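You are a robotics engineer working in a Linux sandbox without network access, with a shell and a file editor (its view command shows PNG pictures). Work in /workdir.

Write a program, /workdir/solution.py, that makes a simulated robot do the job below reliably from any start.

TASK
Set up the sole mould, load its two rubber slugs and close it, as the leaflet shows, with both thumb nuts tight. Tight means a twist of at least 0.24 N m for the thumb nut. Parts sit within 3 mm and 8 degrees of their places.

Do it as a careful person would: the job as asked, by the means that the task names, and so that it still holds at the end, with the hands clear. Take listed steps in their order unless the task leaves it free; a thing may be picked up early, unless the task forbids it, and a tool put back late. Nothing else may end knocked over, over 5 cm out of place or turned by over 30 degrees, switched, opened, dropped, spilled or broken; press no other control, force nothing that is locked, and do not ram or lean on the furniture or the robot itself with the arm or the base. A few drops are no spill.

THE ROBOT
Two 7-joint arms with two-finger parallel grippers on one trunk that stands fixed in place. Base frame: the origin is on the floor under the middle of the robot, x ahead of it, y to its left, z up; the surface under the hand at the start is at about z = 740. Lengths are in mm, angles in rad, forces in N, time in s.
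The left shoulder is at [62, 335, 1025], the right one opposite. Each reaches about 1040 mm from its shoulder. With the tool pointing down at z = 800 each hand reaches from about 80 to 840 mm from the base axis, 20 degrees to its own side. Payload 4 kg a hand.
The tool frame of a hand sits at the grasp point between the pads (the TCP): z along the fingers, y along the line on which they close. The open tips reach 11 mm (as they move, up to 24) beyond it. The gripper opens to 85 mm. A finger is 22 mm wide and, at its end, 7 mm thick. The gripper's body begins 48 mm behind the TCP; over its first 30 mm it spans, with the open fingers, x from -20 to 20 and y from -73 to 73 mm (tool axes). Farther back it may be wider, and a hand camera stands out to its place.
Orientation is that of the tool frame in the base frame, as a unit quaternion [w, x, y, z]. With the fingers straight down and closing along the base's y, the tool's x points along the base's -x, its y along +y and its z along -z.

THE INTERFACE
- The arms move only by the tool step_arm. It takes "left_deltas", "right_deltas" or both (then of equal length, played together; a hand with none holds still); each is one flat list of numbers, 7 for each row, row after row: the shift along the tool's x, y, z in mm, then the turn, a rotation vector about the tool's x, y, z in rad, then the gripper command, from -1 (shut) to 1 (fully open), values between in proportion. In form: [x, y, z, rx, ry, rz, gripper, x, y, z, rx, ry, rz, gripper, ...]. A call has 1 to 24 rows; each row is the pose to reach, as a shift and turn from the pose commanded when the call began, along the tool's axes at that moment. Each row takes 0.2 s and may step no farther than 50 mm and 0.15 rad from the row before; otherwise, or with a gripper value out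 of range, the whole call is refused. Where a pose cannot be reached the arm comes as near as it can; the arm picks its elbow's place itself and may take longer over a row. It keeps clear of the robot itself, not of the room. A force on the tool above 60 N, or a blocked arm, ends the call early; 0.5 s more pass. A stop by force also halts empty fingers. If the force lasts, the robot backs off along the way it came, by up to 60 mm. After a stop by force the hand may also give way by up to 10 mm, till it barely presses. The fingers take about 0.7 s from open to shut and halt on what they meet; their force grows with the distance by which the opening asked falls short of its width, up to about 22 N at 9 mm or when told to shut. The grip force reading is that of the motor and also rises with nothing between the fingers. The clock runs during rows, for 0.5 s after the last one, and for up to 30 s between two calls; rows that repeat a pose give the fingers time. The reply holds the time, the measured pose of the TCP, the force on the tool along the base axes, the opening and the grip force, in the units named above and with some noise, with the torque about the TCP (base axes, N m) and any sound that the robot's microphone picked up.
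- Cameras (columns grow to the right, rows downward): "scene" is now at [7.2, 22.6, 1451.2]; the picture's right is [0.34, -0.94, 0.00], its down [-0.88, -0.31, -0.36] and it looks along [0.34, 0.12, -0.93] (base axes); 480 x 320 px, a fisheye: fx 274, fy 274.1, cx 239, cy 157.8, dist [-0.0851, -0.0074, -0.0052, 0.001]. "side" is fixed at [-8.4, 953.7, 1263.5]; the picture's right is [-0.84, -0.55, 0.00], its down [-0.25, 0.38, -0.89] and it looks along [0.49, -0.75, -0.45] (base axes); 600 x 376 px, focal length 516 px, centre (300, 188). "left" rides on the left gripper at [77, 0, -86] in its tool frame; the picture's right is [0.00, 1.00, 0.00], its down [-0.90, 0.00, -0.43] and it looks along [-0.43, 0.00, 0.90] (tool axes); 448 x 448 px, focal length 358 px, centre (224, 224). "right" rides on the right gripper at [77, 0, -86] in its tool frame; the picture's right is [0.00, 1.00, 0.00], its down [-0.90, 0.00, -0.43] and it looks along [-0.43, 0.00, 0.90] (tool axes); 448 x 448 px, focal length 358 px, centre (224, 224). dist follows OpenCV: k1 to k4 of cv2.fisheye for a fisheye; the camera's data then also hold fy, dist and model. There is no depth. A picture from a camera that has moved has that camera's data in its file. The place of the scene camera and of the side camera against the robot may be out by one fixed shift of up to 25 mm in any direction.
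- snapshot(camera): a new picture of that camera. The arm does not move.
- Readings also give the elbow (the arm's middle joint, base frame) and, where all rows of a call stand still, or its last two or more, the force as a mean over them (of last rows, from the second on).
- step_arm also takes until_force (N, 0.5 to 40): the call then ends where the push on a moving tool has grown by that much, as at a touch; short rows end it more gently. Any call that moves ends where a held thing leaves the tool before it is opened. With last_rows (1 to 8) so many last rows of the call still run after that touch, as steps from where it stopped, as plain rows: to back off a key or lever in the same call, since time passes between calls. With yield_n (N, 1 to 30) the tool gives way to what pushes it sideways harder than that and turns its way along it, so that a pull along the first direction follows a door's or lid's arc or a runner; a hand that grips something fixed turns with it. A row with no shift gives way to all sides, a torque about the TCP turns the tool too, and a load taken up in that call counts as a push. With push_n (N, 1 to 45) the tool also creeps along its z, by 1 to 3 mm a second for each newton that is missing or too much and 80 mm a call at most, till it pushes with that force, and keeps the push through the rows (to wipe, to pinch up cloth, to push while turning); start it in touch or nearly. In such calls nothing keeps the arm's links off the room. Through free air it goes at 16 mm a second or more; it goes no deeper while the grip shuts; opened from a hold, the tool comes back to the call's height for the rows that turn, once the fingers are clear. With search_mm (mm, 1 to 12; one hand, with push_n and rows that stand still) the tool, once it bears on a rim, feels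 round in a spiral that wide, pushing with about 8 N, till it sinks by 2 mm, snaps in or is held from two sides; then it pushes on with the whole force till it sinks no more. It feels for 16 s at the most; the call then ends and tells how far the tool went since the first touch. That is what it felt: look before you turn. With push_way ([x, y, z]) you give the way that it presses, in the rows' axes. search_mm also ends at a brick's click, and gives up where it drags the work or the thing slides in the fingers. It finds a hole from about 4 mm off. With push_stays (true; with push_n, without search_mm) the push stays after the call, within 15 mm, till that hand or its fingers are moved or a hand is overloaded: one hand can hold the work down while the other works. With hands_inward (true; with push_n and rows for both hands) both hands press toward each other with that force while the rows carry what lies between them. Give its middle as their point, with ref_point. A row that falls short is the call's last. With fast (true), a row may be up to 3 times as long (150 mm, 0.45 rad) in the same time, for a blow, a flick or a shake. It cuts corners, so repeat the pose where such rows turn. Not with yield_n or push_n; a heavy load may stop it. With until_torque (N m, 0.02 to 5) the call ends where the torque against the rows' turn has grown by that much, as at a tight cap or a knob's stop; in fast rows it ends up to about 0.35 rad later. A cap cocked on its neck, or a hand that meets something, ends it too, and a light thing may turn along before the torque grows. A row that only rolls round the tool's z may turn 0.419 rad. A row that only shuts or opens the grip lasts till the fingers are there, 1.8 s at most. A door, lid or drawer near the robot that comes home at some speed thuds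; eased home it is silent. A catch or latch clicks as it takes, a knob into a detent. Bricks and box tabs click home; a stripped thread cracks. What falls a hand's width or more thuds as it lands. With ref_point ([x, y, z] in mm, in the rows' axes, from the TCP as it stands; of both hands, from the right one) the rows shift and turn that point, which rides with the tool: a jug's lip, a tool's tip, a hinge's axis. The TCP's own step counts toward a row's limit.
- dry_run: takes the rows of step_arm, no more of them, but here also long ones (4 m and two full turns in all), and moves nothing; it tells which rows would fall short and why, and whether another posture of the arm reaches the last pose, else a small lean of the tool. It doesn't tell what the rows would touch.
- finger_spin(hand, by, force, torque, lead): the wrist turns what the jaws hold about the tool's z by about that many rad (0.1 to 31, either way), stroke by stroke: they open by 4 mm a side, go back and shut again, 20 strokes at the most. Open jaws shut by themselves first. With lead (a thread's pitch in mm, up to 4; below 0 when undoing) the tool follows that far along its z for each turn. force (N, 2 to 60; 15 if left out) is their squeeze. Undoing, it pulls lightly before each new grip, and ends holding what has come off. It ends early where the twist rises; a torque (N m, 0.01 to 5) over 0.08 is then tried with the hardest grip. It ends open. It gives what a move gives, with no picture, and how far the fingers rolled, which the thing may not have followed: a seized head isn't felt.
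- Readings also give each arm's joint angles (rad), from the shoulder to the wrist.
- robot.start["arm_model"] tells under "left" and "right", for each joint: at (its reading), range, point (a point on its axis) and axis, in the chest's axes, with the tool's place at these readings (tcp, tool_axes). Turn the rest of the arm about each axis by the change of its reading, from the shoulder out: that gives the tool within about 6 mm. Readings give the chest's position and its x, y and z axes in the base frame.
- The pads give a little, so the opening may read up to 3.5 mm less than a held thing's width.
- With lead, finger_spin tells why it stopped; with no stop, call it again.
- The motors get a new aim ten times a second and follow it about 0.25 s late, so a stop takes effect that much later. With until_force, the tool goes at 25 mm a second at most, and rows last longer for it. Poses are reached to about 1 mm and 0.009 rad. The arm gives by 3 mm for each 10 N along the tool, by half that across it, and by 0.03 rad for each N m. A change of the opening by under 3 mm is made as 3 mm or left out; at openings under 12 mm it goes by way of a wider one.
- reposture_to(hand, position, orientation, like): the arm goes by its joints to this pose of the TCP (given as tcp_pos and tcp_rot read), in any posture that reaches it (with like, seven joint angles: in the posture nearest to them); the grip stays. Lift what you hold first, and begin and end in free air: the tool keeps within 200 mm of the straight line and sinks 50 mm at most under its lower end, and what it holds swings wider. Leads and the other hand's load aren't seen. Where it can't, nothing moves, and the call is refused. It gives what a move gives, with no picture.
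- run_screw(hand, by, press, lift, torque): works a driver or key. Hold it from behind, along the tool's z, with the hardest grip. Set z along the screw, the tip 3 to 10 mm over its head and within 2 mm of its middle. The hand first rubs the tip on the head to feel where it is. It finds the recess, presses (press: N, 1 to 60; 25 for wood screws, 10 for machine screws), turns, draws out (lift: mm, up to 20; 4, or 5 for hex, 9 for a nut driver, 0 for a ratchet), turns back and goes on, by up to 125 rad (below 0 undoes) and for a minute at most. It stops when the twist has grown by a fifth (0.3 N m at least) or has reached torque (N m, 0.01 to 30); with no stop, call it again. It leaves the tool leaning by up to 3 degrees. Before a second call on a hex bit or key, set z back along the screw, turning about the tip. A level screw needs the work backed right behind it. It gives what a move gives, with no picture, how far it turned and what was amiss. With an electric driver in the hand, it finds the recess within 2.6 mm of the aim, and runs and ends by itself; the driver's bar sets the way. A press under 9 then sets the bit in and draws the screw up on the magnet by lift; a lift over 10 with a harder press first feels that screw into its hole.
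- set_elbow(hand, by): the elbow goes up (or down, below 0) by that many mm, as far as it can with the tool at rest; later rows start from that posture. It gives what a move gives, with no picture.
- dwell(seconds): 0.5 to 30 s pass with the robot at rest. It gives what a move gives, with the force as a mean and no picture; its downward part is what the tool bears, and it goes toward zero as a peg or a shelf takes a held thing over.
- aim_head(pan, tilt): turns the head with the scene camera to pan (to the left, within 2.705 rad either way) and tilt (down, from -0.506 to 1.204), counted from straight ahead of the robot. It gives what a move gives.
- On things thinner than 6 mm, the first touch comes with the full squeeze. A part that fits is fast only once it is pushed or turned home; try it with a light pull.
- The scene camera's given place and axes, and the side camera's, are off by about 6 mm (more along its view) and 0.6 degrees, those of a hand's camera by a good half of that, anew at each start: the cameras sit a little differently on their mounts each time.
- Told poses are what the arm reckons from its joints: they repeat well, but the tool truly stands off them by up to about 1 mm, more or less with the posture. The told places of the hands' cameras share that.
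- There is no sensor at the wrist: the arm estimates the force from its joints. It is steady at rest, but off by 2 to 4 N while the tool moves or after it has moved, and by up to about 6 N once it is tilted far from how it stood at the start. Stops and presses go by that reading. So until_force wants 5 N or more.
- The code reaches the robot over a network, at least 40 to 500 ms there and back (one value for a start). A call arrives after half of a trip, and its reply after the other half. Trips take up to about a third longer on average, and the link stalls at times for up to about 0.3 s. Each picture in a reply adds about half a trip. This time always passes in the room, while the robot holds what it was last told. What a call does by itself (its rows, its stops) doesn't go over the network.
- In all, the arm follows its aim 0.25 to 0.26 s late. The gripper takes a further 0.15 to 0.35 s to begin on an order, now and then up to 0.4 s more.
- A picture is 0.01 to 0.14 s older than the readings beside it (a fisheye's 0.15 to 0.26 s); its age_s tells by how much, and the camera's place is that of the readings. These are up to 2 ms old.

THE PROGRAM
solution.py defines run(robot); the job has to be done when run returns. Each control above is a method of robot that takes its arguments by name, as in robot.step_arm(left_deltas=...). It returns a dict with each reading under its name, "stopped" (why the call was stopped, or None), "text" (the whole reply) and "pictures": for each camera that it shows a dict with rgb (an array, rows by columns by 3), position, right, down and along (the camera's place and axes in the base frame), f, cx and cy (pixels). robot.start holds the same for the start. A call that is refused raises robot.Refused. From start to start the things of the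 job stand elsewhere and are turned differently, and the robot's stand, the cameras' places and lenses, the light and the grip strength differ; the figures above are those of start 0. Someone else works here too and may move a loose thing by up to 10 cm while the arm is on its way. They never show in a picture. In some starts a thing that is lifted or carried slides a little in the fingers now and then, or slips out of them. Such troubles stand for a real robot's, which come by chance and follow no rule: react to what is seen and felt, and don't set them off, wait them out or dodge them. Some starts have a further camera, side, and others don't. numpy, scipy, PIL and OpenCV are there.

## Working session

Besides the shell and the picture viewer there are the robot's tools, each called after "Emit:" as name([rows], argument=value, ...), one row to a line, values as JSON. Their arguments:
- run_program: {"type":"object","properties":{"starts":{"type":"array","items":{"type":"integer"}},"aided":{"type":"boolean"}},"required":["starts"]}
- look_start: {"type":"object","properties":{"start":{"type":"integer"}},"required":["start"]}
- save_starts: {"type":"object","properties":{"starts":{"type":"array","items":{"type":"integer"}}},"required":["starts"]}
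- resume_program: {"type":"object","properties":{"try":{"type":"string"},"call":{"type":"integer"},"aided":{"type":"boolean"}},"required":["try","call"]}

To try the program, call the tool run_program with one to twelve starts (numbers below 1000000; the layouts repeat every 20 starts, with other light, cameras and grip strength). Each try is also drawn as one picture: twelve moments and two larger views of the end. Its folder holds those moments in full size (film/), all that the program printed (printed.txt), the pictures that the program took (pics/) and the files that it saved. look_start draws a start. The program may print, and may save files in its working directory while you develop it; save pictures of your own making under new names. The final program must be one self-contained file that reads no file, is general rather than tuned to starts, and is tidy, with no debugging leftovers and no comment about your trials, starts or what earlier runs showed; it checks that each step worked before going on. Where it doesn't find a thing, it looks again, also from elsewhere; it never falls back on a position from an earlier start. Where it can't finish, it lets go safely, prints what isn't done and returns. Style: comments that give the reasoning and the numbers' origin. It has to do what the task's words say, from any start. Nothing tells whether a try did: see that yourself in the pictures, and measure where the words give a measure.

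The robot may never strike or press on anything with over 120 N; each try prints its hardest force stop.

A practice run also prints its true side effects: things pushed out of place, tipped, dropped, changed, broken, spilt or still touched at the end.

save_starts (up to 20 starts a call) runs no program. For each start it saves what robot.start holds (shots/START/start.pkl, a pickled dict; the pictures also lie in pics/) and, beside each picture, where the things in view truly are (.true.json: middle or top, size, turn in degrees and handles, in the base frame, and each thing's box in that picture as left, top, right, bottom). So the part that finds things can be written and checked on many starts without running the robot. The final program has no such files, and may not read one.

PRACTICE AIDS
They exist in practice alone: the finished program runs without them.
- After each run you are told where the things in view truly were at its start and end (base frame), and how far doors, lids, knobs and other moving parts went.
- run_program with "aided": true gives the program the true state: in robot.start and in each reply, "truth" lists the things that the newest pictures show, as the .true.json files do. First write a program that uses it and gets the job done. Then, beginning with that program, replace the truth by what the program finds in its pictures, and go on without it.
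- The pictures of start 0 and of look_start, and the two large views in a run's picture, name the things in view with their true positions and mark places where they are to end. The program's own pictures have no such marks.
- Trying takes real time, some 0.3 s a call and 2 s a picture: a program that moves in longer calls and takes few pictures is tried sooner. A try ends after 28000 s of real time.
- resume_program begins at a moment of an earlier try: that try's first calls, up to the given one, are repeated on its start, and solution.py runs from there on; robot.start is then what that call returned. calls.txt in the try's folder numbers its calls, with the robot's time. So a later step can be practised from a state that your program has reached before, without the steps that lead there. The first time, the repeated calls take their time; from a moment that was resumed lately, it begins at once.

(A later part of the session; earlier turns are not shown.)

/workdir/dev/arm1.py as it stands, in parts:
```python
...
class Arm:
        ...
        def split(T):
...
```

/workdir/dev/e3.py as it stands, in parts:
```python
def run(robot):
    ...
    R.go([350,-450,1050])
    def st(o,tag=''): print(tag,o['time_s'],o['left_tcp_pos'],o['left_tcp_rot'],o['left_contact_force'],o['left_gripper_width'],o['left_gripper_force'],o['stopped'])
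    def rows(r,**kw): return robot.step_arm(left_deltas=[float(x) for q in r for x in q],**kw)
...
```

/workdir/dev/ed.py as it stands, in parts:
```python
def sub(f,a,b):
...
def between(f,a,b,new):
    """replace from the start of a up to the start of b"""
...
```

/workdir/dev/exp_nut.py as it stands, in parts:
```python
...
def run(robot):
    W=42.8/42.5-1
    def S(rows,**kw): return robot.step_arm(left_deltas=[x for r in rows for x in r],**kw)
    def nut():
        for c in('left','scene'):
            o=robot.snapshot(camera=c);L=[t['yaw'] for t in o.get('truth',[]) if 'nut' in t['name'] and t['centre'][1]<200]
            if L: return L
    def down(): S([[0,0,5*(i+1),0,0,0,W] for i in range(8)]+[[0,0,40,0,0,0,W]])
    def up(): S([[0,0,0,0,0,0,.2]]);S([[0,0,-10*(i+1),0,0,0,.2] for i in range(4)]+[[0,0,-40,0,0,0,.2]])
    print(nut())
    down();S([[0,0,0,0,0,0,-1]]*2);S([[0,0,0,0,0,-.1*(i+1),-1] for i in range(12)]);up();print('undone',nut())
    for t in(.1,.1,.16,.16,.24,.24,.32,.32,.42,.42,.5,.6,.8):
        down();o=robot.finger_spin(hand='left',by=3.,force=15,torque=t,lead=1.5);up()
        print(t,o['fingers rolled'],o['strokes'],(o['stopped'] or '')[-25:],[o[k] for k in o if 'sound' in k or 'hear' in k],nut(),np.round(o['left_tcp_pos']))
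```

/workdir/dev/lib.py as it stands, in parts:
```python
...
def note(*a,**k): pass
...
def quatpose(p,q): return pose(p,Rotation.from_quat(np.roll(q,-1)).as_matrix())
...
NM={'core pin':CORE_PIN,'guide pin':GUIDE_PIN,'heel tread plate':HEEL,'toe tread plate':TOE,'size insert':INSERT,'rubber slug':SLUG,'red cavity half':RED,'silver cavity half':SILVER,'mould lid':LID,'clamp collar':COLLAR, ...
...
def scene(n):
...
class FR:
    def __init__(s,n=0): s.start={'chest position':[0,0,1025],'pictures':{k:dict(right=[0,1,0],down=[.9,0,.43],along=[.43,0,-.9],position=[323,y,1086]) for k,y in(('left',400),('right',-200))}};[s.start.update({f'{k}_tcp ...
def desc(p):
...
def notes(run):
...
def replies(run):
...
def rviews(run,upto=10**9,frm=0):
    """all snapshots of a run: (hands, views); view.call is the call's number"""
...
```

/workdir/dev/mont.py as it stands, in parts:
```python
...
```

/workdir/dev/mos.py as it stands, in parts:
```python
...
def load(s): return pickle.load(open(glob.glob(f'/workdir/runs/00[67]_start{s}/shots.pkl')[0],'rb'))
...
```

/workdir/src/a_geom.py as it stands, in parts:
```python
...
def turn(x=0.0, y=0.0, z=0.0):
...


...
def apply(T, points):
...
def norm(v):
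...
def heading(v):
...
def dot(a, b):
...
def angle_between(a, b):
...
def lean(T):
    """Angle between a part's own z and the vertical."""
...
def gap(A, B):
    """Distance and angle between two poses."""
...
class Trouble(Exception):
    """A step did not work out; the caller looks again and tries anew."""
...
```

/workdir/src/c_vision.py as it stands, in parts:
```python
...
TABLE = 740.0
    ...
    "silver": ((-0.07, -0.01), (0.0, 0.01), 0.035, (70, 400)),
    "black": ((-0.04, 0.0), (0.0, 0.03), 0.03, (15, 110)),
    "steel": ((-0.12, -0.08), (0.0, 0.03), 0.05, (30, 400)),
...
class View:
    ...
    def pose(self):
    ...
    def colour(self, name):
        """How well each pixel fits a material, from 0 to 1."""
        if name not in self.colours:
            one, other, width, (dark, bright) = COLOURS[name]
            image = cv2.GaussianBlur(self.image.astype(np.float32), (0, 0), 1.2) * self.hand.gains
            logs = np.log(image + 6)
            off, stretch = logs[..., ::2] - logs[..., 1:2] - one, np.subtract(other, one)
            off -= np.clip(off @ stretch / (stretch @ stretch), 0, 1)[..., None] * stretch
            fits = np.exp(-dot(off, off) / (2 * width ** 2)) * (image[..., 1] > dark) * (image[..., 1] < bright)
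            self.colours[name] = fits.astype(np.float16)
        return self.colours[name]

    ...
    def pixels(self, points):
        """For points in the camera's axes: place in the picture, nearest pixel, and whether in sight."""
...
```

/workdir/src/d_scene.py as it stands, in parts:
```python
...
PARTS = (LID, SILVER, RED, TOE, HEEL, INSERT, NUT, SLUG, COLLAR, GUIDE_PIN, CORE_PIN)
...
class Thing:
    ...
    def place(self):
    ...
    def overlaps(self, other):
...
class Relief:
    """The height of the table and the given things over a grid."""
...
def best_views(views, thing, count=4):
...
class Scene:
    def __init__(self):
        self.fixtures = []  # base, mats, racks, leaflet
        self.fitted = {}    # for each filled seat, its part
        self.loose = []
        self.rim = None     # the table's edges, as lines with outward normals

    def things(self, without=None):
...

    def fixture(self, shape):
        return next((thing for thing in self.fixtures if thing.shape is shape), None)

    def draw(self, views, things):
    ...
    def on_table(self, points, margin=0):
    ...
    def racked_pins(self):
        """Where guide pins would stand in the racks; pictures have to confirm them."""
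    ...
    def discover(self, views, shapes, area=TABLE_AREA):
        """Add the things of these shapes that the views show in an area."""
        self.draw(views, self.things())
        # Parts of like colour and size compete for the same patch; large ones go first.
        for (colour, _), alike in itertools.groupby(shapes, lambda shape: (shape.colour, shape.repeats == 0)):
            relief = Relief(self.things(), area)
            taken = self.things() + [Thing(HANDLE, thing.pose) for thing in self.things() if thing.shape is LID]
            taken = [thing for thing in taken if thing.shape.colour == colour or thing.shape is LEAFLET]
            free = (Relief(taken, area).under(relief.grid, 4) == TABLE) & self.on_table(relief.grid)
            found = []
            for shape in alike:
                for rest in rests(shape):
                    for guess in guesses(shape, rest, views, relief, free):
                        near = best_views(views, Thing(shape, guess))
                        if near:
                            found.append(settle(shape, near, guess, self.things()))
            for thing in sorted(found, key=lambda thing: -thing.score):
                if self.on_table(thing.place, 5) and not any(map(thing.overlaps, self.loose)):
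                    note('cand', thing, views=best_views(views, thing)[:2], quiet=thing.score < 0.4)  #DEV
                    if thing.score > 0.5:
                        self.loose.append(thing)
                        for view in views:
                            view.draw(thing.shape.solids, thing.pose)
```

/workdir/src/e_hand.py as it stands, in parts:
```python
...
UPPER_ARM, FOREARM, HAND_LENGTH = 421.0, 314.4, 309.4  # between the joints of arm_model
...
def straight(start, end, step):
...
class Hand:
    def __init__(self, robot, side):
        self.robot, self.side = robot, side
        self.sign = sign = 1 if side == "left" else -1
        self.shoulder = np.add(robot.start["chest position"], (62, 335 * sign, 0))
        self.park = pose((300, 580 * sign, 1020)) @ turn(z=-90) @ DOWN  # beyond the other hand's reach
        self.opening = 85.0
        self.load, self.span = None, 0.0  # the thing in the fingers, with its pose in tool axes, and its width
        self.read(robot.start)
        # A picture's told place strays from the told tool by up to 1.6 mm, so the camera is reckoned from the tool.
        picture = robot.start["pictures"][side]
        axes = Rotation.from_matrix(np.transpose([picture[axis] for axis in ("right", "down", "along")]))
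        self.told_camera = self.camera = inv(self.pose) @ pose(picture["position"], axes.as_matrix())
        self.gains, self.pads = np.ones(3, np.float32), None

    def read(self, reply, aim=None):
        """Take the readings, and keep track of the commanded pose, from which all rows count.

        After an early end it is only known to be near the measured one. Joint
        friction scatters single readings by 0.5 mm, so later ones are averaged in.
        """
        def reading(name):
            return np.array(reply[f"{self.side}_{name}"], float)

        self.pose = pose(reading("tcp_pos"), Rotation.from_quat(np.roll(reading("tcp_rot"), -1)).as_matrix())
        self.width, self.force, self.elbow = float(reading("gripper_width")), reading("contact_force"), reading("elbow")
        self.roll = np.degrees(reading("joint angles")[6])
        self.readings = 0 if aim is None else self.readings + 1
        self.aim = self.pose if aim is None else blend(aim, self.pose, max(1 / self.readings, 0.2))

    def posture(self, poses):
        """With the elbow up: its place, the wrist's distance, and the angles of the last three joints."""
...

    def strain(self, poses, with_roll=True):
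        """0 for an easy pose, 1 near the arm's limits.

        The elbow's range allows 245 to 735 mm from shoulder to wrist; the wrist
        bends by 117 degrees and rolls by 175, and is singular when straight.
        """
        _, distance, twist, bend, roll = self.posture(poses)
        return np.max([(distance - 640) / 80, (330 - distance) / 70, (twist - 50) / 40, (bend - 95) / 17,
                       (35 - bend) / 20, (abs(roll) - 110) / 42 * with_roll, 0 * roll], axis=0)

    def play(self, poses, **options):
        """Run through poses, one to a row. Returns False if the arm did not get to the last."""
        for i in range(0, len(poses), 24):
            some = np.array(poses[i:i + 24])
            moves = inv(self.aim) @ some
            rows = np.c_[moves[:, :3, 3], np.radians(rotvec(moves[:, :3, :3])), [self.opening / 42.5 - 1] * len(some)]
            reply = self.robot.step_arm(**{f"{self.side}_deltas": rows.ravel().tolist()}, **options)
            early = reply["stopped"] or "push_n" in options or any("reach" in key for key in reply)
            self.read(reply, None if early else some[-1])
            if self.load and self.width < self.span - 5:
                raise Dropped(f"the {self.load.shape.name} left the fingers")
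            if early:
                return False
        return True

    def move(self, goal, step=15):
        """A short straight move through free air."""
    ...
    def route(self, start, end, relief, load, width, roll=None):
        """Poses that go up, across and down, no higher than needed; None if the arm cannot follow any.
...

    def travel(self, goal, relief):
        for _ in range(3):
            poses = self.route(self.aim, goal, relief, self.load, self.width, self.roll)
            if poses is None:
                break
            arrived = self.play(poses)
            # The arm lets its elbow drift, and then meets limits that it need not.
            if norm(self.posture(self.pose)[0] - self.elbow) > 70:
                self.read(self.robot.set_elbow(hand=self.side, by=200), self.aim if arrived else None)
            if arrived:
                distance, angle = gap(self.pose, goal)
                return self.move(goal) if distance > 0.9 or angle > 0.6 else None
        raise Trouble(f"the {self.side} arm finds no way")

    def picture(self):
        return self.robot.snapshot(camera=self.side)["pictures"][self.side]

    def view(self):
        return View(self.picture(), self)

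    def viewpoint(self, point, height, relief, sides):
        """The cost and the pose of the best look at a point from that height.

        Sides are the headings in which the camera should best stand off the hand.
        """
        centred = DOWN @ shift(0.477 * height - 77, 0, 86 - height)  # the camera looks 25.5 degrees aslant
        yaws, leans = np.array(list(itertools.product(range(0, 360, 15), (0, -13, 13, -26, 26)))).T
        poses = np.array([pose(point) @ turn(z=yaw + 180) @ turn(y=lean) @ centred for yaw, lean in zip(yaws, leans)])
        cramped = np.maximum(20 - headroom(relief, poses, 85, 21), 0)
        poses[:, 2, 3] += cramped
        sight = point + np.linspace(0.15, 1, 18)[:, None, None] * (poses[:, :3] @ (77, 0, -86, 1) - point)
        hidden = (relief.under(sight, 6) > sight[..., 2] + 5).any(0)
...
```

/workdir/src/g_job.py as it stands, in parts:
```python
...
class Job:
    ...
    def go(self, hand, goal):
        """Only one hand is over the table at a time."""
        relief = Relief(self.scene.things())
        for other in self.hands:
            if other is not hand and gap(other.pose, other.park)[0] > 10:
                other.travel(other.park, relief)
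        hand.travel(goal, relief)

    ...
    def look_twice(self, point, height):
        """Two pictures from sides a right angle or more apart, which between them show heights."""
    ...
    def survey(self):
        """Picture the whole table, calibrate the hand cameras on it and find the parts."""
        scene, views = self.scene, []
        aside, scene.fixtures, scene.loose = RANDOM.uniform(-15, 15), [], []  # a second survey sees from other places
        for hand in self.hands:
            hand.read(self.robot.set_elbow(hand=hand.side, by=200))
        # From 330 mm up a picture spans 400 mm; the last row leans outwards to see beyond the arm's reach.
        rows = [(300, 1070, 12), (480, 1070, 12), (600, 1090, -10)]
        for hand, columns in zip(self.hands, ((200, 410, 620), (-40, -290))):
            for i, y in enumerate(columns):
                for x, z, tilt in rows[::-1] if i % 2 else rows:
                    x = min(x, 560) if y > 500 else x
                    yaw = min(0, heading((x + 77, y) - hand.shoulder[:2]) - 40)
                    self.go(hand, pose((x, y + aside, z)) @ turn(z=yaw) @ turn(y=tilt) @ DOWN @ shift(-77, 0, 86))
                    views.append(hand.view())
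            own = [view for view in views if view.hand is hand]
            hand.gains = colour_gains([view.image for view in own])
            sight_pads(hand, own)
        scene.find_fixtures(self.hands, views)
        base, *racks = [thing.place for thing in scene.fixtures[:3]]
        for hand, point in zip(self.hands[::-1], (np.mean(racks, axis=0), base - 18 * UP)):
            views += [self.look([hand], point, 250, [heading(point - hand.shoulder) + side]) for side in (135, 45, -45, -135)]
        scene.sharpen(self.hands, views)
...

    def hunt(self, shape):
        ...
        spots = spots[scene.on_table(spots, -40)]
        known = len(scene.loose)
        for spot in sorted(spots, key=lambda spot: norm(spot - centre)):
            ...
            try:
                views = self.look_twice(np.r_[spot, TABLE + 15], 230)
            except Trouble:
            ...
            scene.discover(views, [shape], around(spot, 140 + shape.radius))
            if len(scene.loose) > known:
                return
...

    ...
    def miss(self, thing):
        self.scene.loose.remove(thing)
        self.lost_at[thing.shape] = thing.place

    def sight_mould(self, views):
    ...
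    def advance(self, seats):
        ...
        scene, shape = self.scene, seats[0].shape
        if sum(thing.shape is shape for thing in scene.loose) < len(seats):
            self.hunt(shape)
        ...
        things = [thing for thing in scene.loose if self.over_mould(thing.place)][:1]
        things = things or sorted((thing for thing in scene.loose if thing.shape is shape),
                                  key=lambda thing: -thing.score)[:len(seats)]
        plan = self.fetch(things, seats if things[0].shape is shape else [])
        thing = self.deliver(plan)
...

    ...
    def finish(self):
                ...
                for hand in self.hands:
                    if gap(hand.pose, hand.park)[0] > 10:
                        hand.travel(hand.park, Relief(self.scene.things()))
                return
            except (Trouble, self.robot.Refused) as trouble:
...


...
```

View /workdir/dev/o.png

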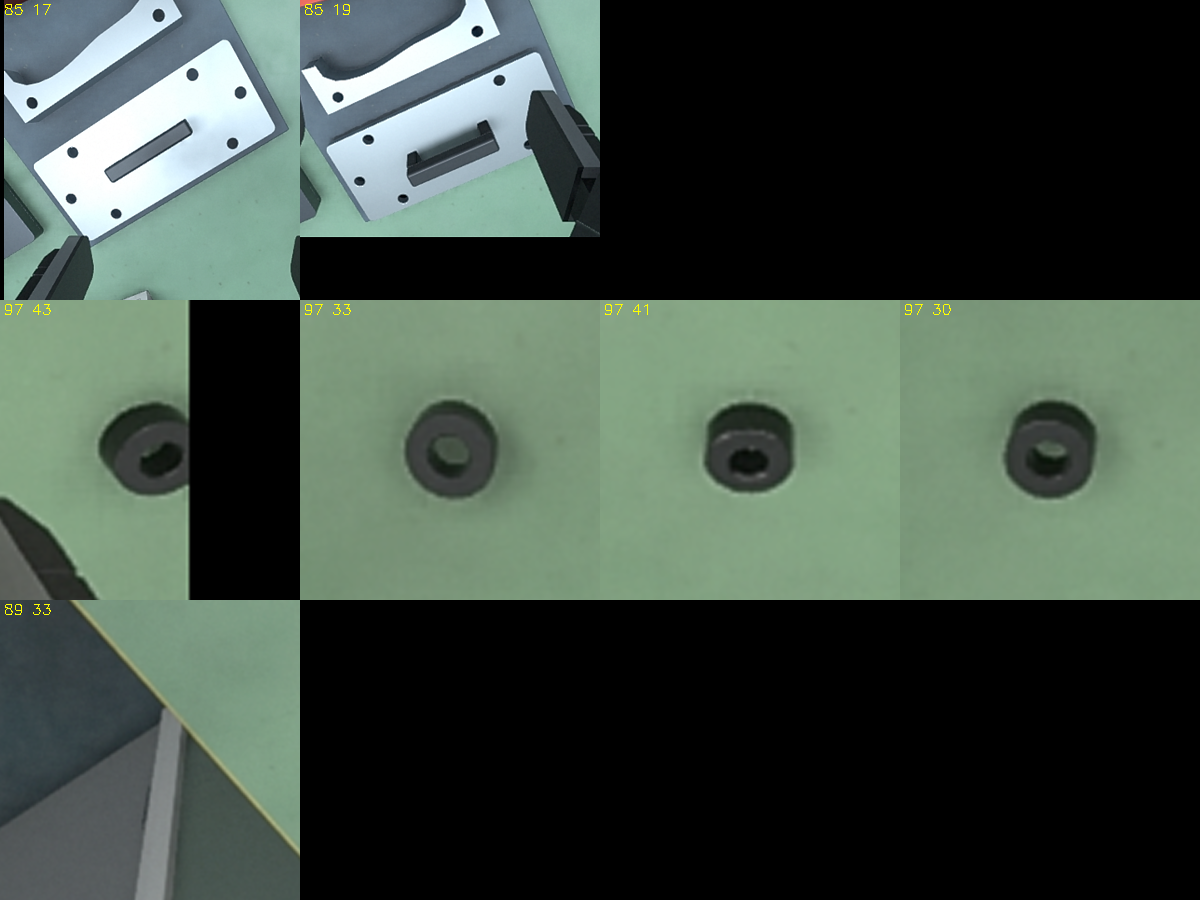

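```bash
cd /workdir; sed -n '/^class Shape/,$p' src/b_shapes.py | head -c 15000
```

```text
class Shape:
    """Built up of slabs and turned pieces; outlines run anticlockwise.

    A row of edges holds a point, the edge's direction, the normals of its two
    faces, and a radius if it stands for the outline of a barrel, whose place
    depends on the view. A row of skin holds a point and its normal.
    """

    def __init__(self, name, colour, step, repeats=360):
        self.name, self.colour, self.step = name, colour, step
        self.repeats = repeats  # it looks the same after this turn about z; 0 if round
        self.edges, self.skin, self.solids = np.zeros((0, 13)), np.zeros((0, 6)), []

    def add_edges(self, points, ways, one, other, radius=0.0):
        columns = np.broadcast_arrays(points, ways, one, other)
        self.edges = np.vstack([self.edges, np.column_stack([*columns, np.full(len(points), radius)])])

    def add_skin(self, points, normals):
        self.skin = np.vstack([self.skin, np.hstack(np.broadcast_arrays(points, normals))])

    def mark(self, outline, z, face=1, step=None):
        """The rim of a hole, or a painted line, on a face that looks up (1) or down (-1)."""
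        points, ways = dots(outline, step or self.step)
        self.add_edges(at_height(points, z), at_height(ways, 0), face * UP, face * UP)
        return self

    def cover(self, outline, z, face=1, holes=()):
        step = min(0.8 * self.step, np.ptp(outline, axis=0).min() / 2)
        grid = itertools.product(*[np.arange(a + step / 2, b, step) for a, b in zip(outline.min(0), outline.max(0))])
        points = [p for p in grid if cv2.pointPolygonTest(outline.astype(np.float32), p, True) > 1.2
                  and all(np.hypot(p[0] - x, p[1] - y) > d / 2 + 1.2 for x, y, d in holes)]
        self.add_skin(at_height(points, z), face * UP)
        return self

    def slab(self, outline, z0, z1, holes=(), coloured=True, cuts=()):
        """An upright prism with through holes (x, y, diameter), convex between the x of its cuts."""
        outline = np.array(outline, float)
        points, ways = dots(outline, self.step)
        outward = at_height(ways[:, ::-1] * (1, -1), 0)
        for z, face in ((z0, -1), (z1, 1)):
            self.add_edges(at_height(points, z), at_height(ways, 0), face * UP, outward)
            for x, y, d in holes:
                self.mark(circle(d / 2, x, y, 32), z, face, d / 5)
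            if coloured:
                self.cover(outline, z, face, holes)
        if coloured:
            self.add_skin(at_height(points, (z0 + z1) / 2), outward)
        fine = np.vstack([outline, dots(outline, 1.0)[0]]) if cuts else outline
        for a, b in zip((-np.inf, *cuts), (*cuts, np.inf)):
            piece = fine[(fine[:, 0] > a - 1) & (fine[:, 0] < b + 1)].astype(np.float32)
            piece = cv2.approxPolyDP(cv2.convexHull(piece), 0.5, True)[:, 0]
            self.solids.append(Solid(np.vstack([at_height(piece, z0), at_height(piece, z1)])))
        return self

    def turned(self, profile, x=0.0, y=0.0, bore=0.0, coloured=True):
        """A round piece from its profile of (radius, z), foot first."""
        profile = np.array(profile, float)
        rays = at_height(circle(1, n=int(np.clip(2 * np.pi * profile[:, 0].max() / self.step, 8, 32))), 0)
        axis = np.array([x, y, 0.0])
        legs = unit(np.diff(profile, axis=0))
        normals = [-UP] + [rays * dz - UP * dr for dr, dz in legs] + [UP]
        for i, (r, z) in enumerate(profile):
            self.add_edges(axis + rays * r + UP * z, np.cross(UP, rays), normals[i], normals[i + 1])
        for (r0, z0), (r1, z1) in zip(profile, profile[1:]):
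            if abs(r1 - r0) < 0.1 * (z1 - z0):
                r = max(r0, r1)
                line = axis + UP * np.linspace(z0, z1, int((z1 - z0) / self.step) + 3)[1:-1, None]
                self.add_edges(line, UP, UP, -UP, r)
                self.add_edges(line, -UP, UP, -UP, r)
                for point in line[::2] if coloured else ():
                    self.add_skin(point + rays * r, rays)
        for (r, z), face in ((profile[0], -1), (profile[-1], 1)):
            holes = [(x, y, bore)] if bore else []
            if bore:
                self.mark(circle(bore / 2, x, y, 32), z, face, bore / 6)
            if coloured:
                self.cover(circle(r, x, y), z, face, holes)
        self.solids.append(Solid(np.vstack([at_height(circle(r, x, y, 12), z) for r, z in profile])))
        return self

    def centred(self):
        """Move the origin to the middle; origin keeps where that lay in the drawing."""
        corners = np.vstack([solid.corners for solid in self.solids])
        self.origin = (corners.min(0) + corners.max(0)) / 2
        self.corners = corners - self.origin
        self.size = np.ptp(corners, axis=0)
        self.radius = norm(self.corners).max()
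        self.edges[:, :3] -= self.origin
        self.skin[:, :3] -= self.origin
        self.solids = [Solid(solid.corners - self.origin) for solid in self.solids]
        return self

    def depth(self, T):
        """How far below its middle the thing reaches in this pose."""
        return -(self.corners @ T[2, :3]).min()


# All sizes were measured in hand-camera pictures of the parts. They are drawn
# in the mould's axes: x towards TOE, y away from the red stripe, z up from
# the top of the base.
GUIDE_HOLES = [(-74, 40), (74, 40), (-74, -40), (74, -40)]
CORE_HOLES = [(-22, 0), (21, 0), (-66, 0), (65, 5)]
DOWELS = [(-44, -13), (-44, 13), (0, -17), (0, 17), (34, -18), (52, 16)]
STUDS = [(-106, 0), (106, 0)]
RACK_HOLES = [(x, 0) for x in (-96, -32, 32, 96)]


def bores(places, diameter):
    return [(x, y, diameter) for x, y in places]


def base_shape():
    shape = Shape("base", "stripe", 7).slab(oblong(244, 132, 6), -24, 0, bores(GUIDE_HOLES, 10.4), False)
    stripe = oblong(121, 10, y=-60)
    shape.mark(stripe, 0).cover(stripe, 0)
    for x, y in DOWELS:
        shape.mark(circle(1.75, x, y), 7, step=1.8).solids.append(block((x - 2, x + 2), (y - 2, y + 2), (0, 7)))
    for x, y in STUDS:
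        shape.turned([(4.7, 0), (4.7, 59), (4, 60)], x, y, coloured=False)
    return shape.centred()


def lid_shape():
    shape = Shape("lid", "silver", 7, 180).slab(oblong(240, 104, 6), 0, 8, bores(GUIDE_HOLES + STUDS, 11.8))
    shape.slab(oblong(92, 15.5), 32, 42.5, coloured=False)
    shape.solids += [block((x - 6, x + 6), (-8, 8), (8, 44)) for x in (-40, 40)]
    return shape.centred()


def leaflet_shape():
    """A 420 x 300 card that leans back at 60 degrees on a flat foot.

    Its printed frame runs close beside its rim, so its skin is the strip of
    table that must show just round its foot.
    """
    shape = Shape("leaflet", "table", 8)
    slope = np.array([0, 0.5, 0.866])
    face = np.cross((1, 0, 0), slope)
    shape.add_edges(np.outer(np.arange(-204, 210, 8), (1, 0, 0)) + 2 * UP, (1, 0, 0), face, face)
    for x in (-210, 210):
        shape.add_edges(np.outer(np.arange(6, 200, 8), slope) + (x, 0, 2), slope, face, face)
    points = dots(oblong(432, 206, y=97), 8)[0]
    shape.add_skin(at_height(points[points[:, 1] < 70], 0), UP)
    shape.solids = [Solid([(x, y, z) for x in (-210, 210) for y, z in ((0, 0), (0, 2), (150, 262), (188, 0))])]
    return shape.centred()


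def mat_shape():
    """Parts cover much of a mat, so its skin too is the table round it."""
    shape = Shape("mat", "table", 14, 180).slab(oblong(270, 300), 0, 9, coloured=False)
    shape.add_skin(at_height(dots(oblong(284, 314), 14)[0], 0), UP)
    return shape.centred()


BASE = base_shape()
LEAFLET = leaflet_shape()
MAT = mat_shape()
LID_REST = Shape("lid rest", "wood", 6, 180).slab(oblong(140, 50), 0, 7).centred()
CORE_RACK = Shape("core pin rack", "wood", 6, 180).slab(oblong(230, 24.3, 3), 0, 7, bores(RACK_HOLES, 10.8)).centred()
GUIDE_RACK = Shape("guide pin rack", "wood", 6, 180).slab(oblong(230, 24.3, 3), 0, 13, bores(RACK_HOLES, 11.4)).centred()

INSERT = Shape("size insert", "blue", 3).slab(
    [(11.8, 27.6), (-11.8, 24), (-11.8, -25.2), (11.8, -28.2)], 0, 10, bores(DOWELS[2:4], 6)).centred()
HEEL = Shape("heel plate", "brass", 4).slab(
    [(-12.5, 24.3), (-53.2, 22.4), (-65.2, 19), (-74.3, 11.5), (-77.5, 0), (-74.3, -11.5), (-65.3, -19.1),
     (-53.2, -22.5), (-32, -23.5), (-12.5, -25.2)],
    0, 10, bores(DOWELS[:2], 6) + bores(CORE_HOLES[0::2], 11)).centred()
TOE = Shape("toe plate", "brass", 4).slab(
    [(12.4, 28.2), (12.4, -28.8), (19.5, -29.5), (32.2, -29.6), (44, -28), (55.9, -24.1), (65.9, -18.2),
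     (73.8, -8.8), (77.8, 2.9), (75.6, 14.1), (67, 23.2), (55, 27.2), (43, 29.4), (32, 29.8), (22, 29.2)],
    0, 10, bores(DOWELS[4:], 6) + bores(CORE_HOLES[1::2], 11)).centred()
SILVER = Shape("silver half", "silver", 6).slab(
    [(92, 52), (-92, 52), (-92, 0.6), (-78.5, 0.6), (-75, 12.2), (-65.8, 20.4), (-53.4, 24.1), (-36.1, 25),
     (-16.4, 25.2), (13.6, 29.6), (32.6, 31.2), (43.6, 30.9), (55.2, 28.8), (67.8, 24.2), (76.5, 14.9),
     (78.5, 2.4), (92, 0.5)], 0, 26, bores(GUIDE_HOLES[:2], 11), cuts=(-74, -54, 0, 55, 75)).centred()
RED = Shape("red half", "red", 6).slab(
    [(-92, -52), (92, -52), (92, -0.4), (78, -0.4), (74.4, -9.1), (66, -18.9), (56.2, -24.8), (43.6, -28.8),
     (31.1, -30.4), (15, -30), (-11.9, -26.9), (-32.8, -25.9), (-54.4, -23.6), (-66, -20.1), (-75, -12.3),
     (-78.5, -0.4), (-92, -0.4)], 0, 26, bores(GUIDE_HOLES[2:], 11), cuts=(-74, -54, 0, 50, 72)).centred()
LID = lid_shape()
HANDLE = Shape("lid handle", "black", 7, 180).slab(oblong(108, 32), 0, 44).centred()  # with some room round it
CORE_PIN = Shape("core pin", "copper", 2, 0).turned([(3.9, 0), (4.9, 1.1), (4.9, 23.6), (3.9, 24.7)]).centred()
GUIDE_PIN = Shape("guide pin", "steel", 2.5, 0).turned([(4, 0), (4.9, 1), (4.9, 55), (3.1, 58)]).centred()
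SLUG = Shape("slug", "rubber", 3, 0).turned([(12.55, 0), (12.55, 14)]).centred()
COLLAR = Shape("collar", "black", 3, 0).turned([(11.75, 0), (11.75, 10)], bore=11.5).centred()
NUT = Shape("thumb nut", "brass", 3, 0).turned([(10, 0), (15.5, 5.3), (14.9, 16)], bore=10).centred()
```

```bash
cd /workdir; cat > dev/colstat.py <<'E'
exec(open('/workdir/dev/lib.py').read())
D=[]
for run in sorted(glob.glob('runs/01[4-7]_*')):
    run=run[5:]
    try: N=notes(run)
    except Exception: continue
    S=[x for x in N if x.tag=='survey']
    if not S: continue
    n=S[0];H,V=rviews(run,n.call)
    for k,(c,g) in zip(('left','right'),n.cal): H[k].camera=c;H[k].gains=g
    things=[t for t in n.scene.loose if t.score>0.72 and (lean(t.pose)<30 or lean(t.pose)>150)]
    if run=='017_start85': things.append(Thing(LID,pose((488,360,778))@turn(z=-90)))
    if run=='017_start97': things.append(Thing(COLLAR,pose((709.7,-124.6,745))))
    n.scene.draw(V,n.scene.things())
    items=[(t,V,'s') for t in things]+[(x.thing,x.views()[-1:],'c') for x in N if x.tag in('measure','seated') and x.ids and x.thing.score>0.7]
    for t,W,kind in items:
        sk=t.shape.skin[t.shape.skin[:,3:]@t.pose[2,:3]>0.7]
        if not len(sk): continue
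        for v in W:
            _,wh,seen=v.pixels(apply(inv(v.pose)@t.pose,sk[:,:3]))
            if seen.mean()>0.5:
                im=cv2.GaussianBlur(v.image.astype(np.float32),(0,0),1.2)
                raw=im[wh[seen,1],wh[seen,0]];p=raw*v.hand.gains;l=np.log(p+6)
                D.append((run,t.shape.name,kind,*np.median(l[:,::2]-l[:,1:2],axis=0),np.median(p[:,1]),np.median(raw.max(1)),float(v.colour(t.shape.colour)[wh[seen,1],wh[seen,0]].astype(float).mean())))
pickle.dump(D,open('dev/colstat.pkl','wb'))
E
timeout 570 python3 dev/colstat.py; python3 - <<'E'
import pickle,numpy as np
np.set_printoptions(suppress=True,precision=2,linewidth=200)
D=pickle.load(open('/workdir/dev/colstat.pkl','rb'))
for nm in sorted({d[1] for d in D}):
    A=np.array([d[3:] for d in D if d[1]==nm])
    print(nm,len(A),'rg',np.percentile(A[:,0],[1,10,50,90,99]),'bg',np.percentile(A[:,1],[1,10,50,90,99]),'G',np.percentile(A[:,2],[1,50,99]).round(),'fit',np.percentile(A[:,4],[1,5,20,50]))
for d in D:
    if d[0]=='017_start85' and d[1] in('lid','silver half') or d[0]=='017_start97' and d[1]=='collar': print(d[:3],np.array(d[3:]))
E
```

```text
collar 276 rg [-0.13 -0.08 -0.04 -0.03 -0.01] bg [-0.07 -0.02  0.01  0.02  0.04] G [ 27.  58. 110.] fit [0.17 0.3  0.5  0.76]
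core pin 784 rg [0.02 0.25 0.38 0.43 0.45] bg [-0.52 -0.43 -0.4  -0.34 -0.24] G [ 36. 112. 217.] fit [0.   0.32 0.56 0.76]
guide pin 856 rg [-0.13 -0.09 -0.04 -0.01  0.03] bg [-0.08 -0.03  0.01  0.02  0.03] G [ 64. 141. 271.] fit [0.22 0.59 0.79 0.93]
heel plate 184 rg [0.01 0.12 0.17 0.19 0.2 ] bg [-0.86 -0.8  -0.77 -0.68 -0.46] G [ 63. 127. 216.] fit [0.57 0.66 0.9  0.95]
lid 109 rg [-0.11 -0.08 -0.06 -0.04 -0.04] bg [-0.03 -0.01  0.    0.01  0.02] G [ 99. 172. 246.] fit [0.4  0.65 0.77 0.84]
red half 124 rg [0.9  0.97 1.01 1.03 1.05] bg [-0.25 -0.22 -0.21 -0.19 -0.18] G [27. 62. 88.] fit [0.88 0.9  0.92 0.95]
silver half 138 rg [-0.07 -0.06 -0.05 -0.03  0.02] bg [-0.04 -0.01  0.    0.01  0.02] G [133. 198. 263.] fit [0.4  0.78 0.89 0.94]
size insert 246 rg [-0.55 -0.51 -0.47 -0.42 -0.36] bg [0.4  0.56 0.61 0.64 0.65] G [ 39.  81. 155.] fit [0.63 0.72 0.78 0.82]
slug 381 rg [0.08 0.1  0.13 0.16 0.18] bg [-0.2  -0.18 -0.15 -0.11 -0.09] G [ 72. 130. 171.] fit [0.67 0.76 0.87 0.94]
thumb nut 272 rg [-0.01  0.1   0.16  0.18  0.2 ] bg [-0.84 -0.82 -0.79 -0.66 -0.43] G [ 56. 139. 249.] fit [0.59 0.72 0.93 0.97]
toe plate 220 rg [0.05 0.09 0.17 0.19 0.2 ] bg [-0.81 -0.79 -0.77 -0.65 -0.43] G [ 85. 135. 225.] fit [0.51 0.72 0.89 0.94]
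('017_start85', 'silver half', 's') [ -0.03  -0.   201.19 251.58   0.88]
('017_start85', 'silver half', 's') [  0.05  -0.07 219.93 254.65   0.14]
('017_start85', 'lid', 's') [  0.02  -0.07 219.84 254.6    0.26]
('017_start85', 'lid', 's') [ -0.04   0.   166.24 207.78   0.84]
('017_start85', 'silver half', 'c') [ -0.03   0.   168.   210.59   0.97]
('017_start85', 'silver half', 'c') [ -0.04   0.   142.75 179.01   0.89]
('017_start85', 'silver half', 'c') [ -0.04   0.01 201.   198.21   0.91]
('017_start97', 'collar', 's') [-0.04 -0.01 73.46 71.89  0.88]
('017_start97', 'collar', 's') [-0.05 -0.   52.89 51.75  0.67]
('017_start97', 'collar', 's') [-0.07 -0.03 54.68 53.51  0.41]
('017_start97', 'collar', 's') [-0.15 -0.09 41.78 40.89  0.04]
('017_start97', 'collar', 's') [-0.1  -0.03 43.44 43.44  0.17]
('017_start97', 'collar', 's') [-0.08 -0.   46.79 46.79  0.41]
('017_start97', 'collar', 's') [-0.11 -0.04 43.47 43.47  0.23]
('017_start97', 'collar', 's') [-0.08 -0.   45.06 45.06  0.43]
('017_start97', 'collar', 'c') [-0.03  0.03 99.62 97.91  0.77]
```

```bash
cd /workdir; python3 - <<'E'
exec(open('dev/lib.py').read())
import os
print('starts:')
for f in sorted(glob.glob('shots/*/start.pkl'),key=lambda f:int(f.split('/')[1]))[:0]: pass
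for run in sorted(glob.glob('runs/01[4-7]_*')):
    R=replies(run[5:]);o=''
    for s in('left','right'):
        J=np.array([r[2][s+'_joint angles'] for r in R if s+'_joint angles' in r[2]]);P=np.array([r[2][s+'_tcp_pos'] for r in R if s+'_joint angles' in r[2]])
        pk=norm(P-(300,580*(1 if s=='left' else -1),1020))<10
        o+=f' {s[0]} st{J[0,:3].round(1)} j1[{J[:,0].min():.1f} {J[:,0].max():.1f}] j3[{J[:,2].min():.1f} {J[:,2].max():.1f}] pk{abs(J[pk,2]).max() if pk.any() else 0:.1f}'
    if run[5:8] in('016','017'): print(run[-2:],o.replace('  ',' '))
R=replies('017_start85')
for i in(538,539,540,541):
    o=R[i][2]
    if 'left_tcp_pos' in o: T=quatpose(o['left_tcp_pos'],o['left_tcp_rot']);print(o['left_tcp_pos'],T[:3,3]-309*T[:3,2],heading(T[:3,0]),o['left_elbow'],o['right_tcp_pos'])
E
```

```text
starts:
62  l st[0.5 0.4 0.9] j1[-0.7 1.2] j3[-1.1 0.9] pk0.8 r st[ 0.7 0.3 -0. ] j1[-0.5 1.1] j3[-0.5 0.8] pk0.8
63  l st[ 0.4 0.4 -0.3] j1[-1.3 1.2] j3[-0.7 0.7] pk0.5 r st[0.5 0.5 0.9] j1[0.2 1.5] j3[0.5 2.0] pk2.0
66  l st[-0.2 0.6 -0.8] j1[-0.9 1.0] j3[-2.2 0.7] pk0.6 r st[-0.1 0.3 -0.8] j1[-0.7 1.4] j3[-0.9 0.7] pk0.5
67  l st[-0.2 0.6 -0.9] j1[-0.9 1.2] j3[-0.9 0.9] pk0.8 r st[-0.2 0.5 -0.8] j1[-0.7 1.1] j3[-0.8 0.7] pk0.4
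69  l st[-0.9 0.6 -1.6] j1[-0.9 -0.0] j3[-2.2 -1.0] pk0.0 r st[ 0.4 0.4 -0.3] j1[-0.5 0.4] j3[-0.3 0.4] pk0.4
70  l st[-0.9 0.7 -1.7] j1[-0.9 -0.0] j3[-2.2 -0.6] pk0.0 r st[ 0.1 0.6 -0.6] j1[-0.3 0.4] j3[-0.6 0.5] pk0.5
71  l st[0.5 0.5 0.8] j1[-0.7 1.1] j3[-1.0 0.9] pk0.9 r st[-0.3 0.5 -0.9] j1[-0.6 1.2] j3[-0.9 0.7] pk0.5
73  l st[ 0.1 0.3 -0.5] j1[-0.9 1.1] j3[-2.3 1.0] pk1.0 r st[-0.1 0.6 -0.8] j1[-1.0 1.5] j3[-0.8 0.8] pk0.3
74  l st[-0.  0.4 -0.4] j1[-0.7 1.1] j3[-0.9 0.9] pk0.9 r st[-0.2 0.3 -0.8] j1[-0.9 1.2] j3[-0.8 0.8] pk0.8
75  l st[-0.4 0.6 -1.2] j1[-0.6 1.5] j3[-1.2 0.8] pk0.8 r st[-0.3 0.5 -1. ] j1[-0.7 1.2] j3[-1.0 0.7] pk0.5
76  l st[-0.5 0.6 -1.2] j1[-1.0 1.5] j3[-1.2 0.9] pk0.9 r st[-0.3 0.6 -0.9] j1[-0.6 1.1] j3[-0.9 0.8] pk0.5
78  l st[-0.1 0.5 -0.7] j1[-1.1 1.2] j3[-2.2 1.0] pk1.0 r st[-0.2 0.3 -0.8] j1[-0.7 1.1] j3[-0.8 0.7] pk0.6
83  l st[ 0.1 0.6 -0.5] j1[-0.8 1.3] j3[-1.1 1.1] pk1.1 r st[0.6 0.5 1.1] j1[-0.7 1.2] j3[-0.8 1.1] pk0.6
84  l st[ 0.2 0.4 -0.5] j1[-0.9 1.4] j3[-0.8 0.9] pk0.9 r st[0.4 0.7 1.2] j1[-0.9 1.2] j3[-0.8 1.2] pk0.7
85  l st[-0.  0.3 -0.6] j1[-0.6 1.4] j3[-0.8 0.9] pk0.9 r st[-0.5 0.7 -1. ] j1[-1.1 1.2] j3[-1.0 0.8] pk0.5
86  l st[-0.3 0.5 -0.9] j1[-0.7 1.2] j3[-1.0 0.7] pk0.7 r st[-0.2 0.6 -0.8] j1[-0.8 1.1] j3[-0.9 0.6] pk0.4
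88  l st[ 0.2 0.3 -0.4] j1[-0.8 1.3] j3[-1.0 1.0] pk1.0 r st[-0.2 0.3 -0.8] j1[-0.7 1.5] j3[-0.8 0.7] pk0.5
89  l st[0.4 0.4 0.7] j1[-0.7 1.2] j3[-1.1 0.9] pk0.9 r st[ 0.1 0.6 -0.5] j1[-0.8 1.0] j3[-1.0 0.7] pk0.5
90  l st[-0.6 0.4 -1.2] j1[-0.7 1.0] j3[-1.2 0.9] pk0.9 r st[-0.1 0.3 -0.8] j1[-1.2 1.1] j3[-0.8 0.7] pk0.4
91  l st[-0.2 0.3 -0.5] j1[-0.6 1.2] j3[-0.9 0.9] pk0.9 r st[-0.1 0.3 -0.8] j1[-0.7 1.2] j3[-0.8 0.7] pk0.7
92  l st[-0.3 0.5 -0.8] j1[-0.7 1.1] j3[-1.0 0.8] pk0.6 r st[ 0.1 0.4 -0.6] j1[-0.9 0.9] j3[-0.6 0.6] pk0.4
93  l st[ 2.5 -0.8 1.5] j1[1.3 3.1] j3[1.3 3.0] pk2.1 r st[-0.1 0.3 -0.8] j1[-1.0 0.7] j3[-0.9 0.8] pk0.2
97  l st[0.1 0.3 0.5] j1[-0.6 1.0] j3[-0.8 0.7] pk0.3 r st[ 0.4 0.5 -0.4] j1[-0.6 1.4] j3[-0.4 0.7] pk0.7
98  l st[-0.5 0.5 -1.1] j1[-1.0 1.2] j3[-1.2 0.9] pk0.9 r st[-0.2 0.5 -0.8] j1[-0.7 1.1] j3[-0.8 0.7] pk0.4
[261.1, -407.2, 898.0] [ 225.88 -276.91 1175.97] -74.99907021801917 [197.1, 20.0, 1275.0] [299.7, -579.9, 1019.9]
[224.2, -399.4, 884.3] [ 145.87 -300.98 1166.54] -144.91835713248335 [169.0, -1.0, 1259.9] [299.7, -579.9, 1019.9]
[224.5, -399.4, 884.4] [ 146.1  -301.08 1166.65] -144.81152180952625 [169.0, -1.0, 1259.9] [299.7, -579.9, 1019.9]
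```

```bash
cd /workdir; cat dev/ed.py; python3 - <<'E'
exec(open('dev/ed.py').read())
c='src/c_vision.py';d='src/d_scene.py';e='src/e_hand.py';g='src/g_job.py'
sub(c,'"black": ((-0.04, 0.0), (0.0, 0.03), 0.03, (15, 110)),','"black": ((-0.1, -0.04), (0.0, 0.03), 0.03, (15, 125)),')
sub(c,'''            self.colours[name] = fits.astype(np.float16)
''','''            if name in ("silver", "steel"):  # where these shine, they go beyond the camera's range
                fits[(self.image.max(2) > 248) & (self.image.min(2) > 200)] = 1
            self.colours[name] = fits.astype(np.float16)
''')
sub(d,'''        self.rim = None     # the table's edges, as lines with outward normals
''','''        self.missed = []    # things that a closer look did not find
        self.rim = None     # the table's edges, as lines with outward normals
''')
between(d,'''            for thing in sorted(found, key=lambda thing: -thing.score):''',None,'') if False else None
s=open(d).read();i=s.index('            for thing in sorted(found, key=lambda thing: -thing.score):')
s=s[:i]+'''            for thing in found:
                # Any dark strip looks like a collar on its side, and a place that has misled once may do so again.
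                thing.score -= 0.15 * ((thing.shape is COLLAR and 60 < lean(thing.pose) < 120) + sum(
                    other.shape is thing.shape and norm(other.place - thing.place) < 12 for other in self.missed))
            for thing in sorted(found, key=lambda thing: -thing.score):
                rivals = [other for other in self.loose if other.overlaps(thing)]
                if self.on_table(thing.place, 5) and all(other.shape.radius < thing.shape.radius / 2 for other in rivals):
                    note('cand', thing, views=best_views(views, thing)[:2], quiet=thing.score < 0.4)  #DEV
                    if thing.score > max([0.5] + [other.score for other in rivals]):
                        self.loose = [other for other in self.loose if other not in rivals] + [thing]
                        for view in views:
                            view.draw(thing.shape.solids, thing.pose)
'''
open(d,'w').write(s)
sub(d,'''    def fixture(self, shape):''','''    def kind(self, shape):
        """The loose things of a shape, the surest first."""
        return sorted((thing for thing in self.loose if thing.shape is shape), key=lambda thing: -thing.score)

    def fixture(self, shape):''')
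sub(g,'known = len(scene.loose)','known = len(scene.kind(shape))')
sub(g,'if len(scene.loose) > known:','if len(scene.kind(shape)) > known:')
sub(g,'self.look_twice(np.r_[spot, TABLE + 15], 230)','self.look_twice(np.r_[spot, TABLE + 15], 215 + shape.radius)')
sub(g,'''        self.scene.loose.remove(thing)
        self.lost_at''','''        self.scene.loose.remove(thing)
        self.scene.missed.append(thing)
        self.lost_at''')
sub(g,'if sum(thing.shape is shape for thing in scene.loose) < len(seats):','if len(scene.kind(shape)) < len(seats):')
sub(g,'''        things = things or sorted((thing for thing in scene.loose if thing.shape is shape),
                                  key=lambda thing: -thing.score)[:len(seats)]
''','''        things = things or scene.kind(shape)[:len(seats)]
''')
E
cat > dev/tdisc.py <<'E'
exec(open('/workdir/dev/lib.py').read())
WANT={LID:1,SILVER:1,RED:1,TOE:1,HEEL:1,INSERT:1,NUT:2,SLUG:2,COLLAR:2,CORE_PIN:4}
for run in sys.argv[1:]:
    N=notes(run);S=[x for x in N if x.tag=='survey']
    if not S: continue
    n=S[0];H,V=rviews(run,n.call)
    for k,(c,g) in zip(('left','right'),n.cal): H[k].camera=c;H[k].gains=g
    T=[t for v in V for t in v.truth or []]
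    sc=n.scene;sc.loose=sc.racked_pins();sc.discover(V,[s for s in PARTS if s is not GUIDE_PIN]);o=''
    for s,k in WANT.items():
        L=sc.kind(s);tr=[t['centre'] for t in T if NM.get(t['name']) is s]
        bad=[t for t in L if tr and s not in(NUT,COLLAR) and norm(np.array(tr)-t.place).min()>8]
        if len(L)!=k or bad or min(t.score for t in L)<0.62: o+=f' | {s.name} '+' '.join(f"{t.score:.2f}{'!' if t in bad else ''}({t.place[0]:.0f},{t.place[1]:.0f},t{lean(t.pose):.0f})" for t in L)
    print(run,o,flush=True)
E
ls runs | grep -E '^01[4-7]' > /tmp/all; (head -18 /tmp/all | OMP_NUM_THREADS=1 xargs python3 dev/tdisc.py > /tmp/d1 2>&1 &  tail -n +19 /tmp/all | OMP_NUM_THREADS=1 xargs python3 dev/tdisc.py > /tmp/d2 2>&1; wait); cat /tmp/d1 /tmp/d2 | cut -c1-200
```

```text
def sub(f,a,b):
    f='/workdir/'+f;s=open(f).read();assert s.count(a)==1,(f,a[:60],s.count(a));open(f,'w').write(s.replace(a,b))
def between(f,a,b,new):
    """replace from the start of a up to the start of b"""
    f='/workdir/'+f;s=open(f).read();assert s.count(a)==1,(f,a,s.count(a));i=s.index(a);j=s.index(b,i+1) if b else len(s);open(f,'w').write(s[:i]+new+s[j:])
015_start40 
015_start41 
015_start43 
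015_start49 
016_start62 
016_start66 
016_start67  | collar 0.85(370,94,t0) 0.81(614,-308,t0) 0.54(731,549,t102)
016_start71 
016_start73 
016_start74 
016_start75 
016_start76 
016_start78 
017_start83 
017_start84 
017_start85 
017_start86  | collar 0.82(602,156,t0) 0.81(292,246,t0) 0.50(620,722,t71)
017_start88 
017_start89  | collar 0.93(389,104,t0) 0.75(380,-211,t34) 0.63(753,-439,t90) 0.57(771,-474,t90)
017_start90  | collar 0.84(373,-122,t0) 0.77(354,-217,t24) 0.63(753,-438,t90) 0.57(771,-473,t90)
017_start91 
017_start92  | collar 0.88(510,-241,t0) 0.85(361,302,t0) 0.50(671,726,t70)
017_start97 
017_start98 
```

```bash
cd /workdir; python3 - <<'E'
exec(open('dev/ed.py').read())
e='src/e_hand.py';g='src/g_job.py'
sub(e,'''        self.opening = 85.0
        self.load,''','''        self.barred = []  # poses at which the arm has stuck
        self.opening = 85.0
        self.load,''')
sub(e,'''        self.roll = np.degrees(reading("joint angles")[6])
''','''        self.joints = reading("joint angles")
''')
between(e,'    def strain(self','    def play(self','''    def strain(self, poses, with_roll=True):
        """0 for an easy pose, 1 near the arm's limits.

        The elbow's range allows 245 to 735 mm from shoulder to wrist; the wrist
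        bends by 117 degrees and rolls by 175, and is singular when straight.
        The other arm, when parked, stands upright at its shoulder and its hand.
        """
        elbow, distance, twist, bend, roll = self.posture(poses)
        place, wrist = poses[..., :3, 3], poses[..., :3, 3] - HAND_LENGTH * poses[..., :3, 2]
        apart = np.min([norm(point[..., :2] - post[:2] * (1, -1)) for post in (self.shoulder, self.park[:3, 3])
                        for point in (place, wrist, (wrist + elbow) / 2)], axis=0)
        terms = [(distance - 640) / 80, (330 - distance) / 70, (twist - 50) / 40, (bend - 95) / 17, (35 - bend) / 20,
                 (abs(roll) - 110) / 42 * with_roll, (230 - apart) / 60, 0 * roll]
        for T in self.barred:
            terms.append(2 - norm(place - T[:3, 3]) / 60 - angle_between(poses[..., :3, 0], T[:3, 0]) / 40)
        return np.max(terms, axis=0)

''')
between(e,'    def travel(self','    def picture(self','''    def travel(self, goal, relief):
        trail = [self.aim]
        for _ in range(3):
            poses = self.route(self.aim, goal, relief, self.load, self.width, np.degrees(self.joints[6]))
            if poses is None:
                break
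            arrived = self.play(poses)
            # The arm lets its elbow drift, and then meets limits that it need not.
            if norm(self.posture(self.pose)[0] - self.elbow) > 70:
                self.read(self.robot.set_elbow(hand=self.side, by=200), self.aim if arrived else None)
            if arrived:
                distance, angle = gap(self.pose, goal)
                return self.move(goal) if distance > 0.9 or angle > 0.6 else None
            trail += poses[:np.argmin([np.dot(gap(T, self.pose), (1, 5)) for T in poses])] + [self.aim]
        # The way it came is the one sure way out of a corner.
        if len(trail) > 1:
            self.barred.append(self.pose)
            self.play([T for a, b in zip(trail[::-1], trail[-2::-1]) for T in straight(a, b, 45)])
        raise Trouble(f"the {self.side} arm finds no way")

    def retire(self, relief):
        """Go to the parking place. An upper arm that is twisted round would soon run its shoulder into a stop."""
        if gap(self.pose, self.park)[0] > 10:
            self.travel(self.park, relief)
        if abs(self.joints[2]) > 1.4:
            self.read(self.robot.reposture_to(
                hand=self.side, position=self.park[:3, 3].tolist(),
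                orientation=np.roll(Rotation.from_matrix(self.park[:3, :3]).as_quat(), 1).tolist(),
                like=[-0.8 * self.sign, 0.12, 0.0, 1.82, 0.0, 1.2, float(self.joints[6])]))

''')
sub(g,'''            if other is not hand and gap(other.pose, other.park)[0] > 10:
                other.travel(other.park, relief)
''','''            if other is not hand:
                other.retire(relief)
''')
sub(g,'''            hand.read(self.robot.set_elbow(hand=hand.side, by=200))
''','''            hand.read(self.robot.set_elbow(hand=hand.side, by=200))
            hand.retire(Relief([]))
''')
sub(g,'''                    if gap(hand.pose, hand.park)[0] > 10:
                        hand.travel(hand.park, Relief(self.scene.things()))
''','''                    hand.retire(Relief(self.scene.things()))
''')
E
grep -n "\.roll" src/*.py | grep -v np.roll; sed -n 1,110p src/a_geom.py | grep -n "def gap" -A6; python3 - <<'E'
exec(open('dev/lib.py').read())
for run in('017_start97','017_start98','016_start63'):
  R=replies(run)
  for s,sg in(('left',1),('right',-1)):
    J=np.array([r[2][s+'_joint angles'] for r in R if s+'_joint angles' in r[2] and norm(np.array(r[2][s+'_tcp_pos'])-(300,580*sg,1020))<10])
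    if len(J): print(run,s,np.unique(J.round(1),axis=0)[[0,-1]])
E
```

```text
83:def gap(A, B):
84-    """Distance and angle between two poses."""
85-    return norm(A[:3, 3] - B[:3, 3]), norm(rotvec(A[:3, :3].T @ B[:3, :3]))
86-
87-
88-def blend(A, B, s):
89-    R = A[:3, :3] @ spin(rotvec(A[:3, :3].T @ B[:3, :3]) * s)
017_start97 left [[-0.6  0.1  0.2  1.8 -0.   1.2 -0.7]
 [-0.6  0.1  0.3  1.8 -0.   1.2 -0.7]]
017_start97 right [[-0.6  0.1  0.2  1.8 -0.   1.2  2.4]
 [-0.2  0.1  0.7  1.8 -0.1  1.2  2.5]]
017_start98 left [[-0.7  0.1  0.2  1.8 -0.   1.2 -0.7]
 [-0.1  0.2  0.9  1.8 -0.1  1.2 -0.6]]
017_start98 right [[-0.7  0.1  0.1  1.8 -0.   1.2  2.4]
 [-0.4  0.1  0.4  1.8 -0.1  1.2  2.5]]
016_start63 left [[-1.3  0.2 -0.5  1.8  0.1  1.2 -0.9]
 [-0.8  0.1  0.   1.8  0.   1.2 -0.8]]
016_start63 right [[ 0.2  0.8  1.9  1.8 -0.7  1.6 -2.9]
 [ 0.3  0.7  1.9  1.8 -0.7  1.6 -3. ]]
```

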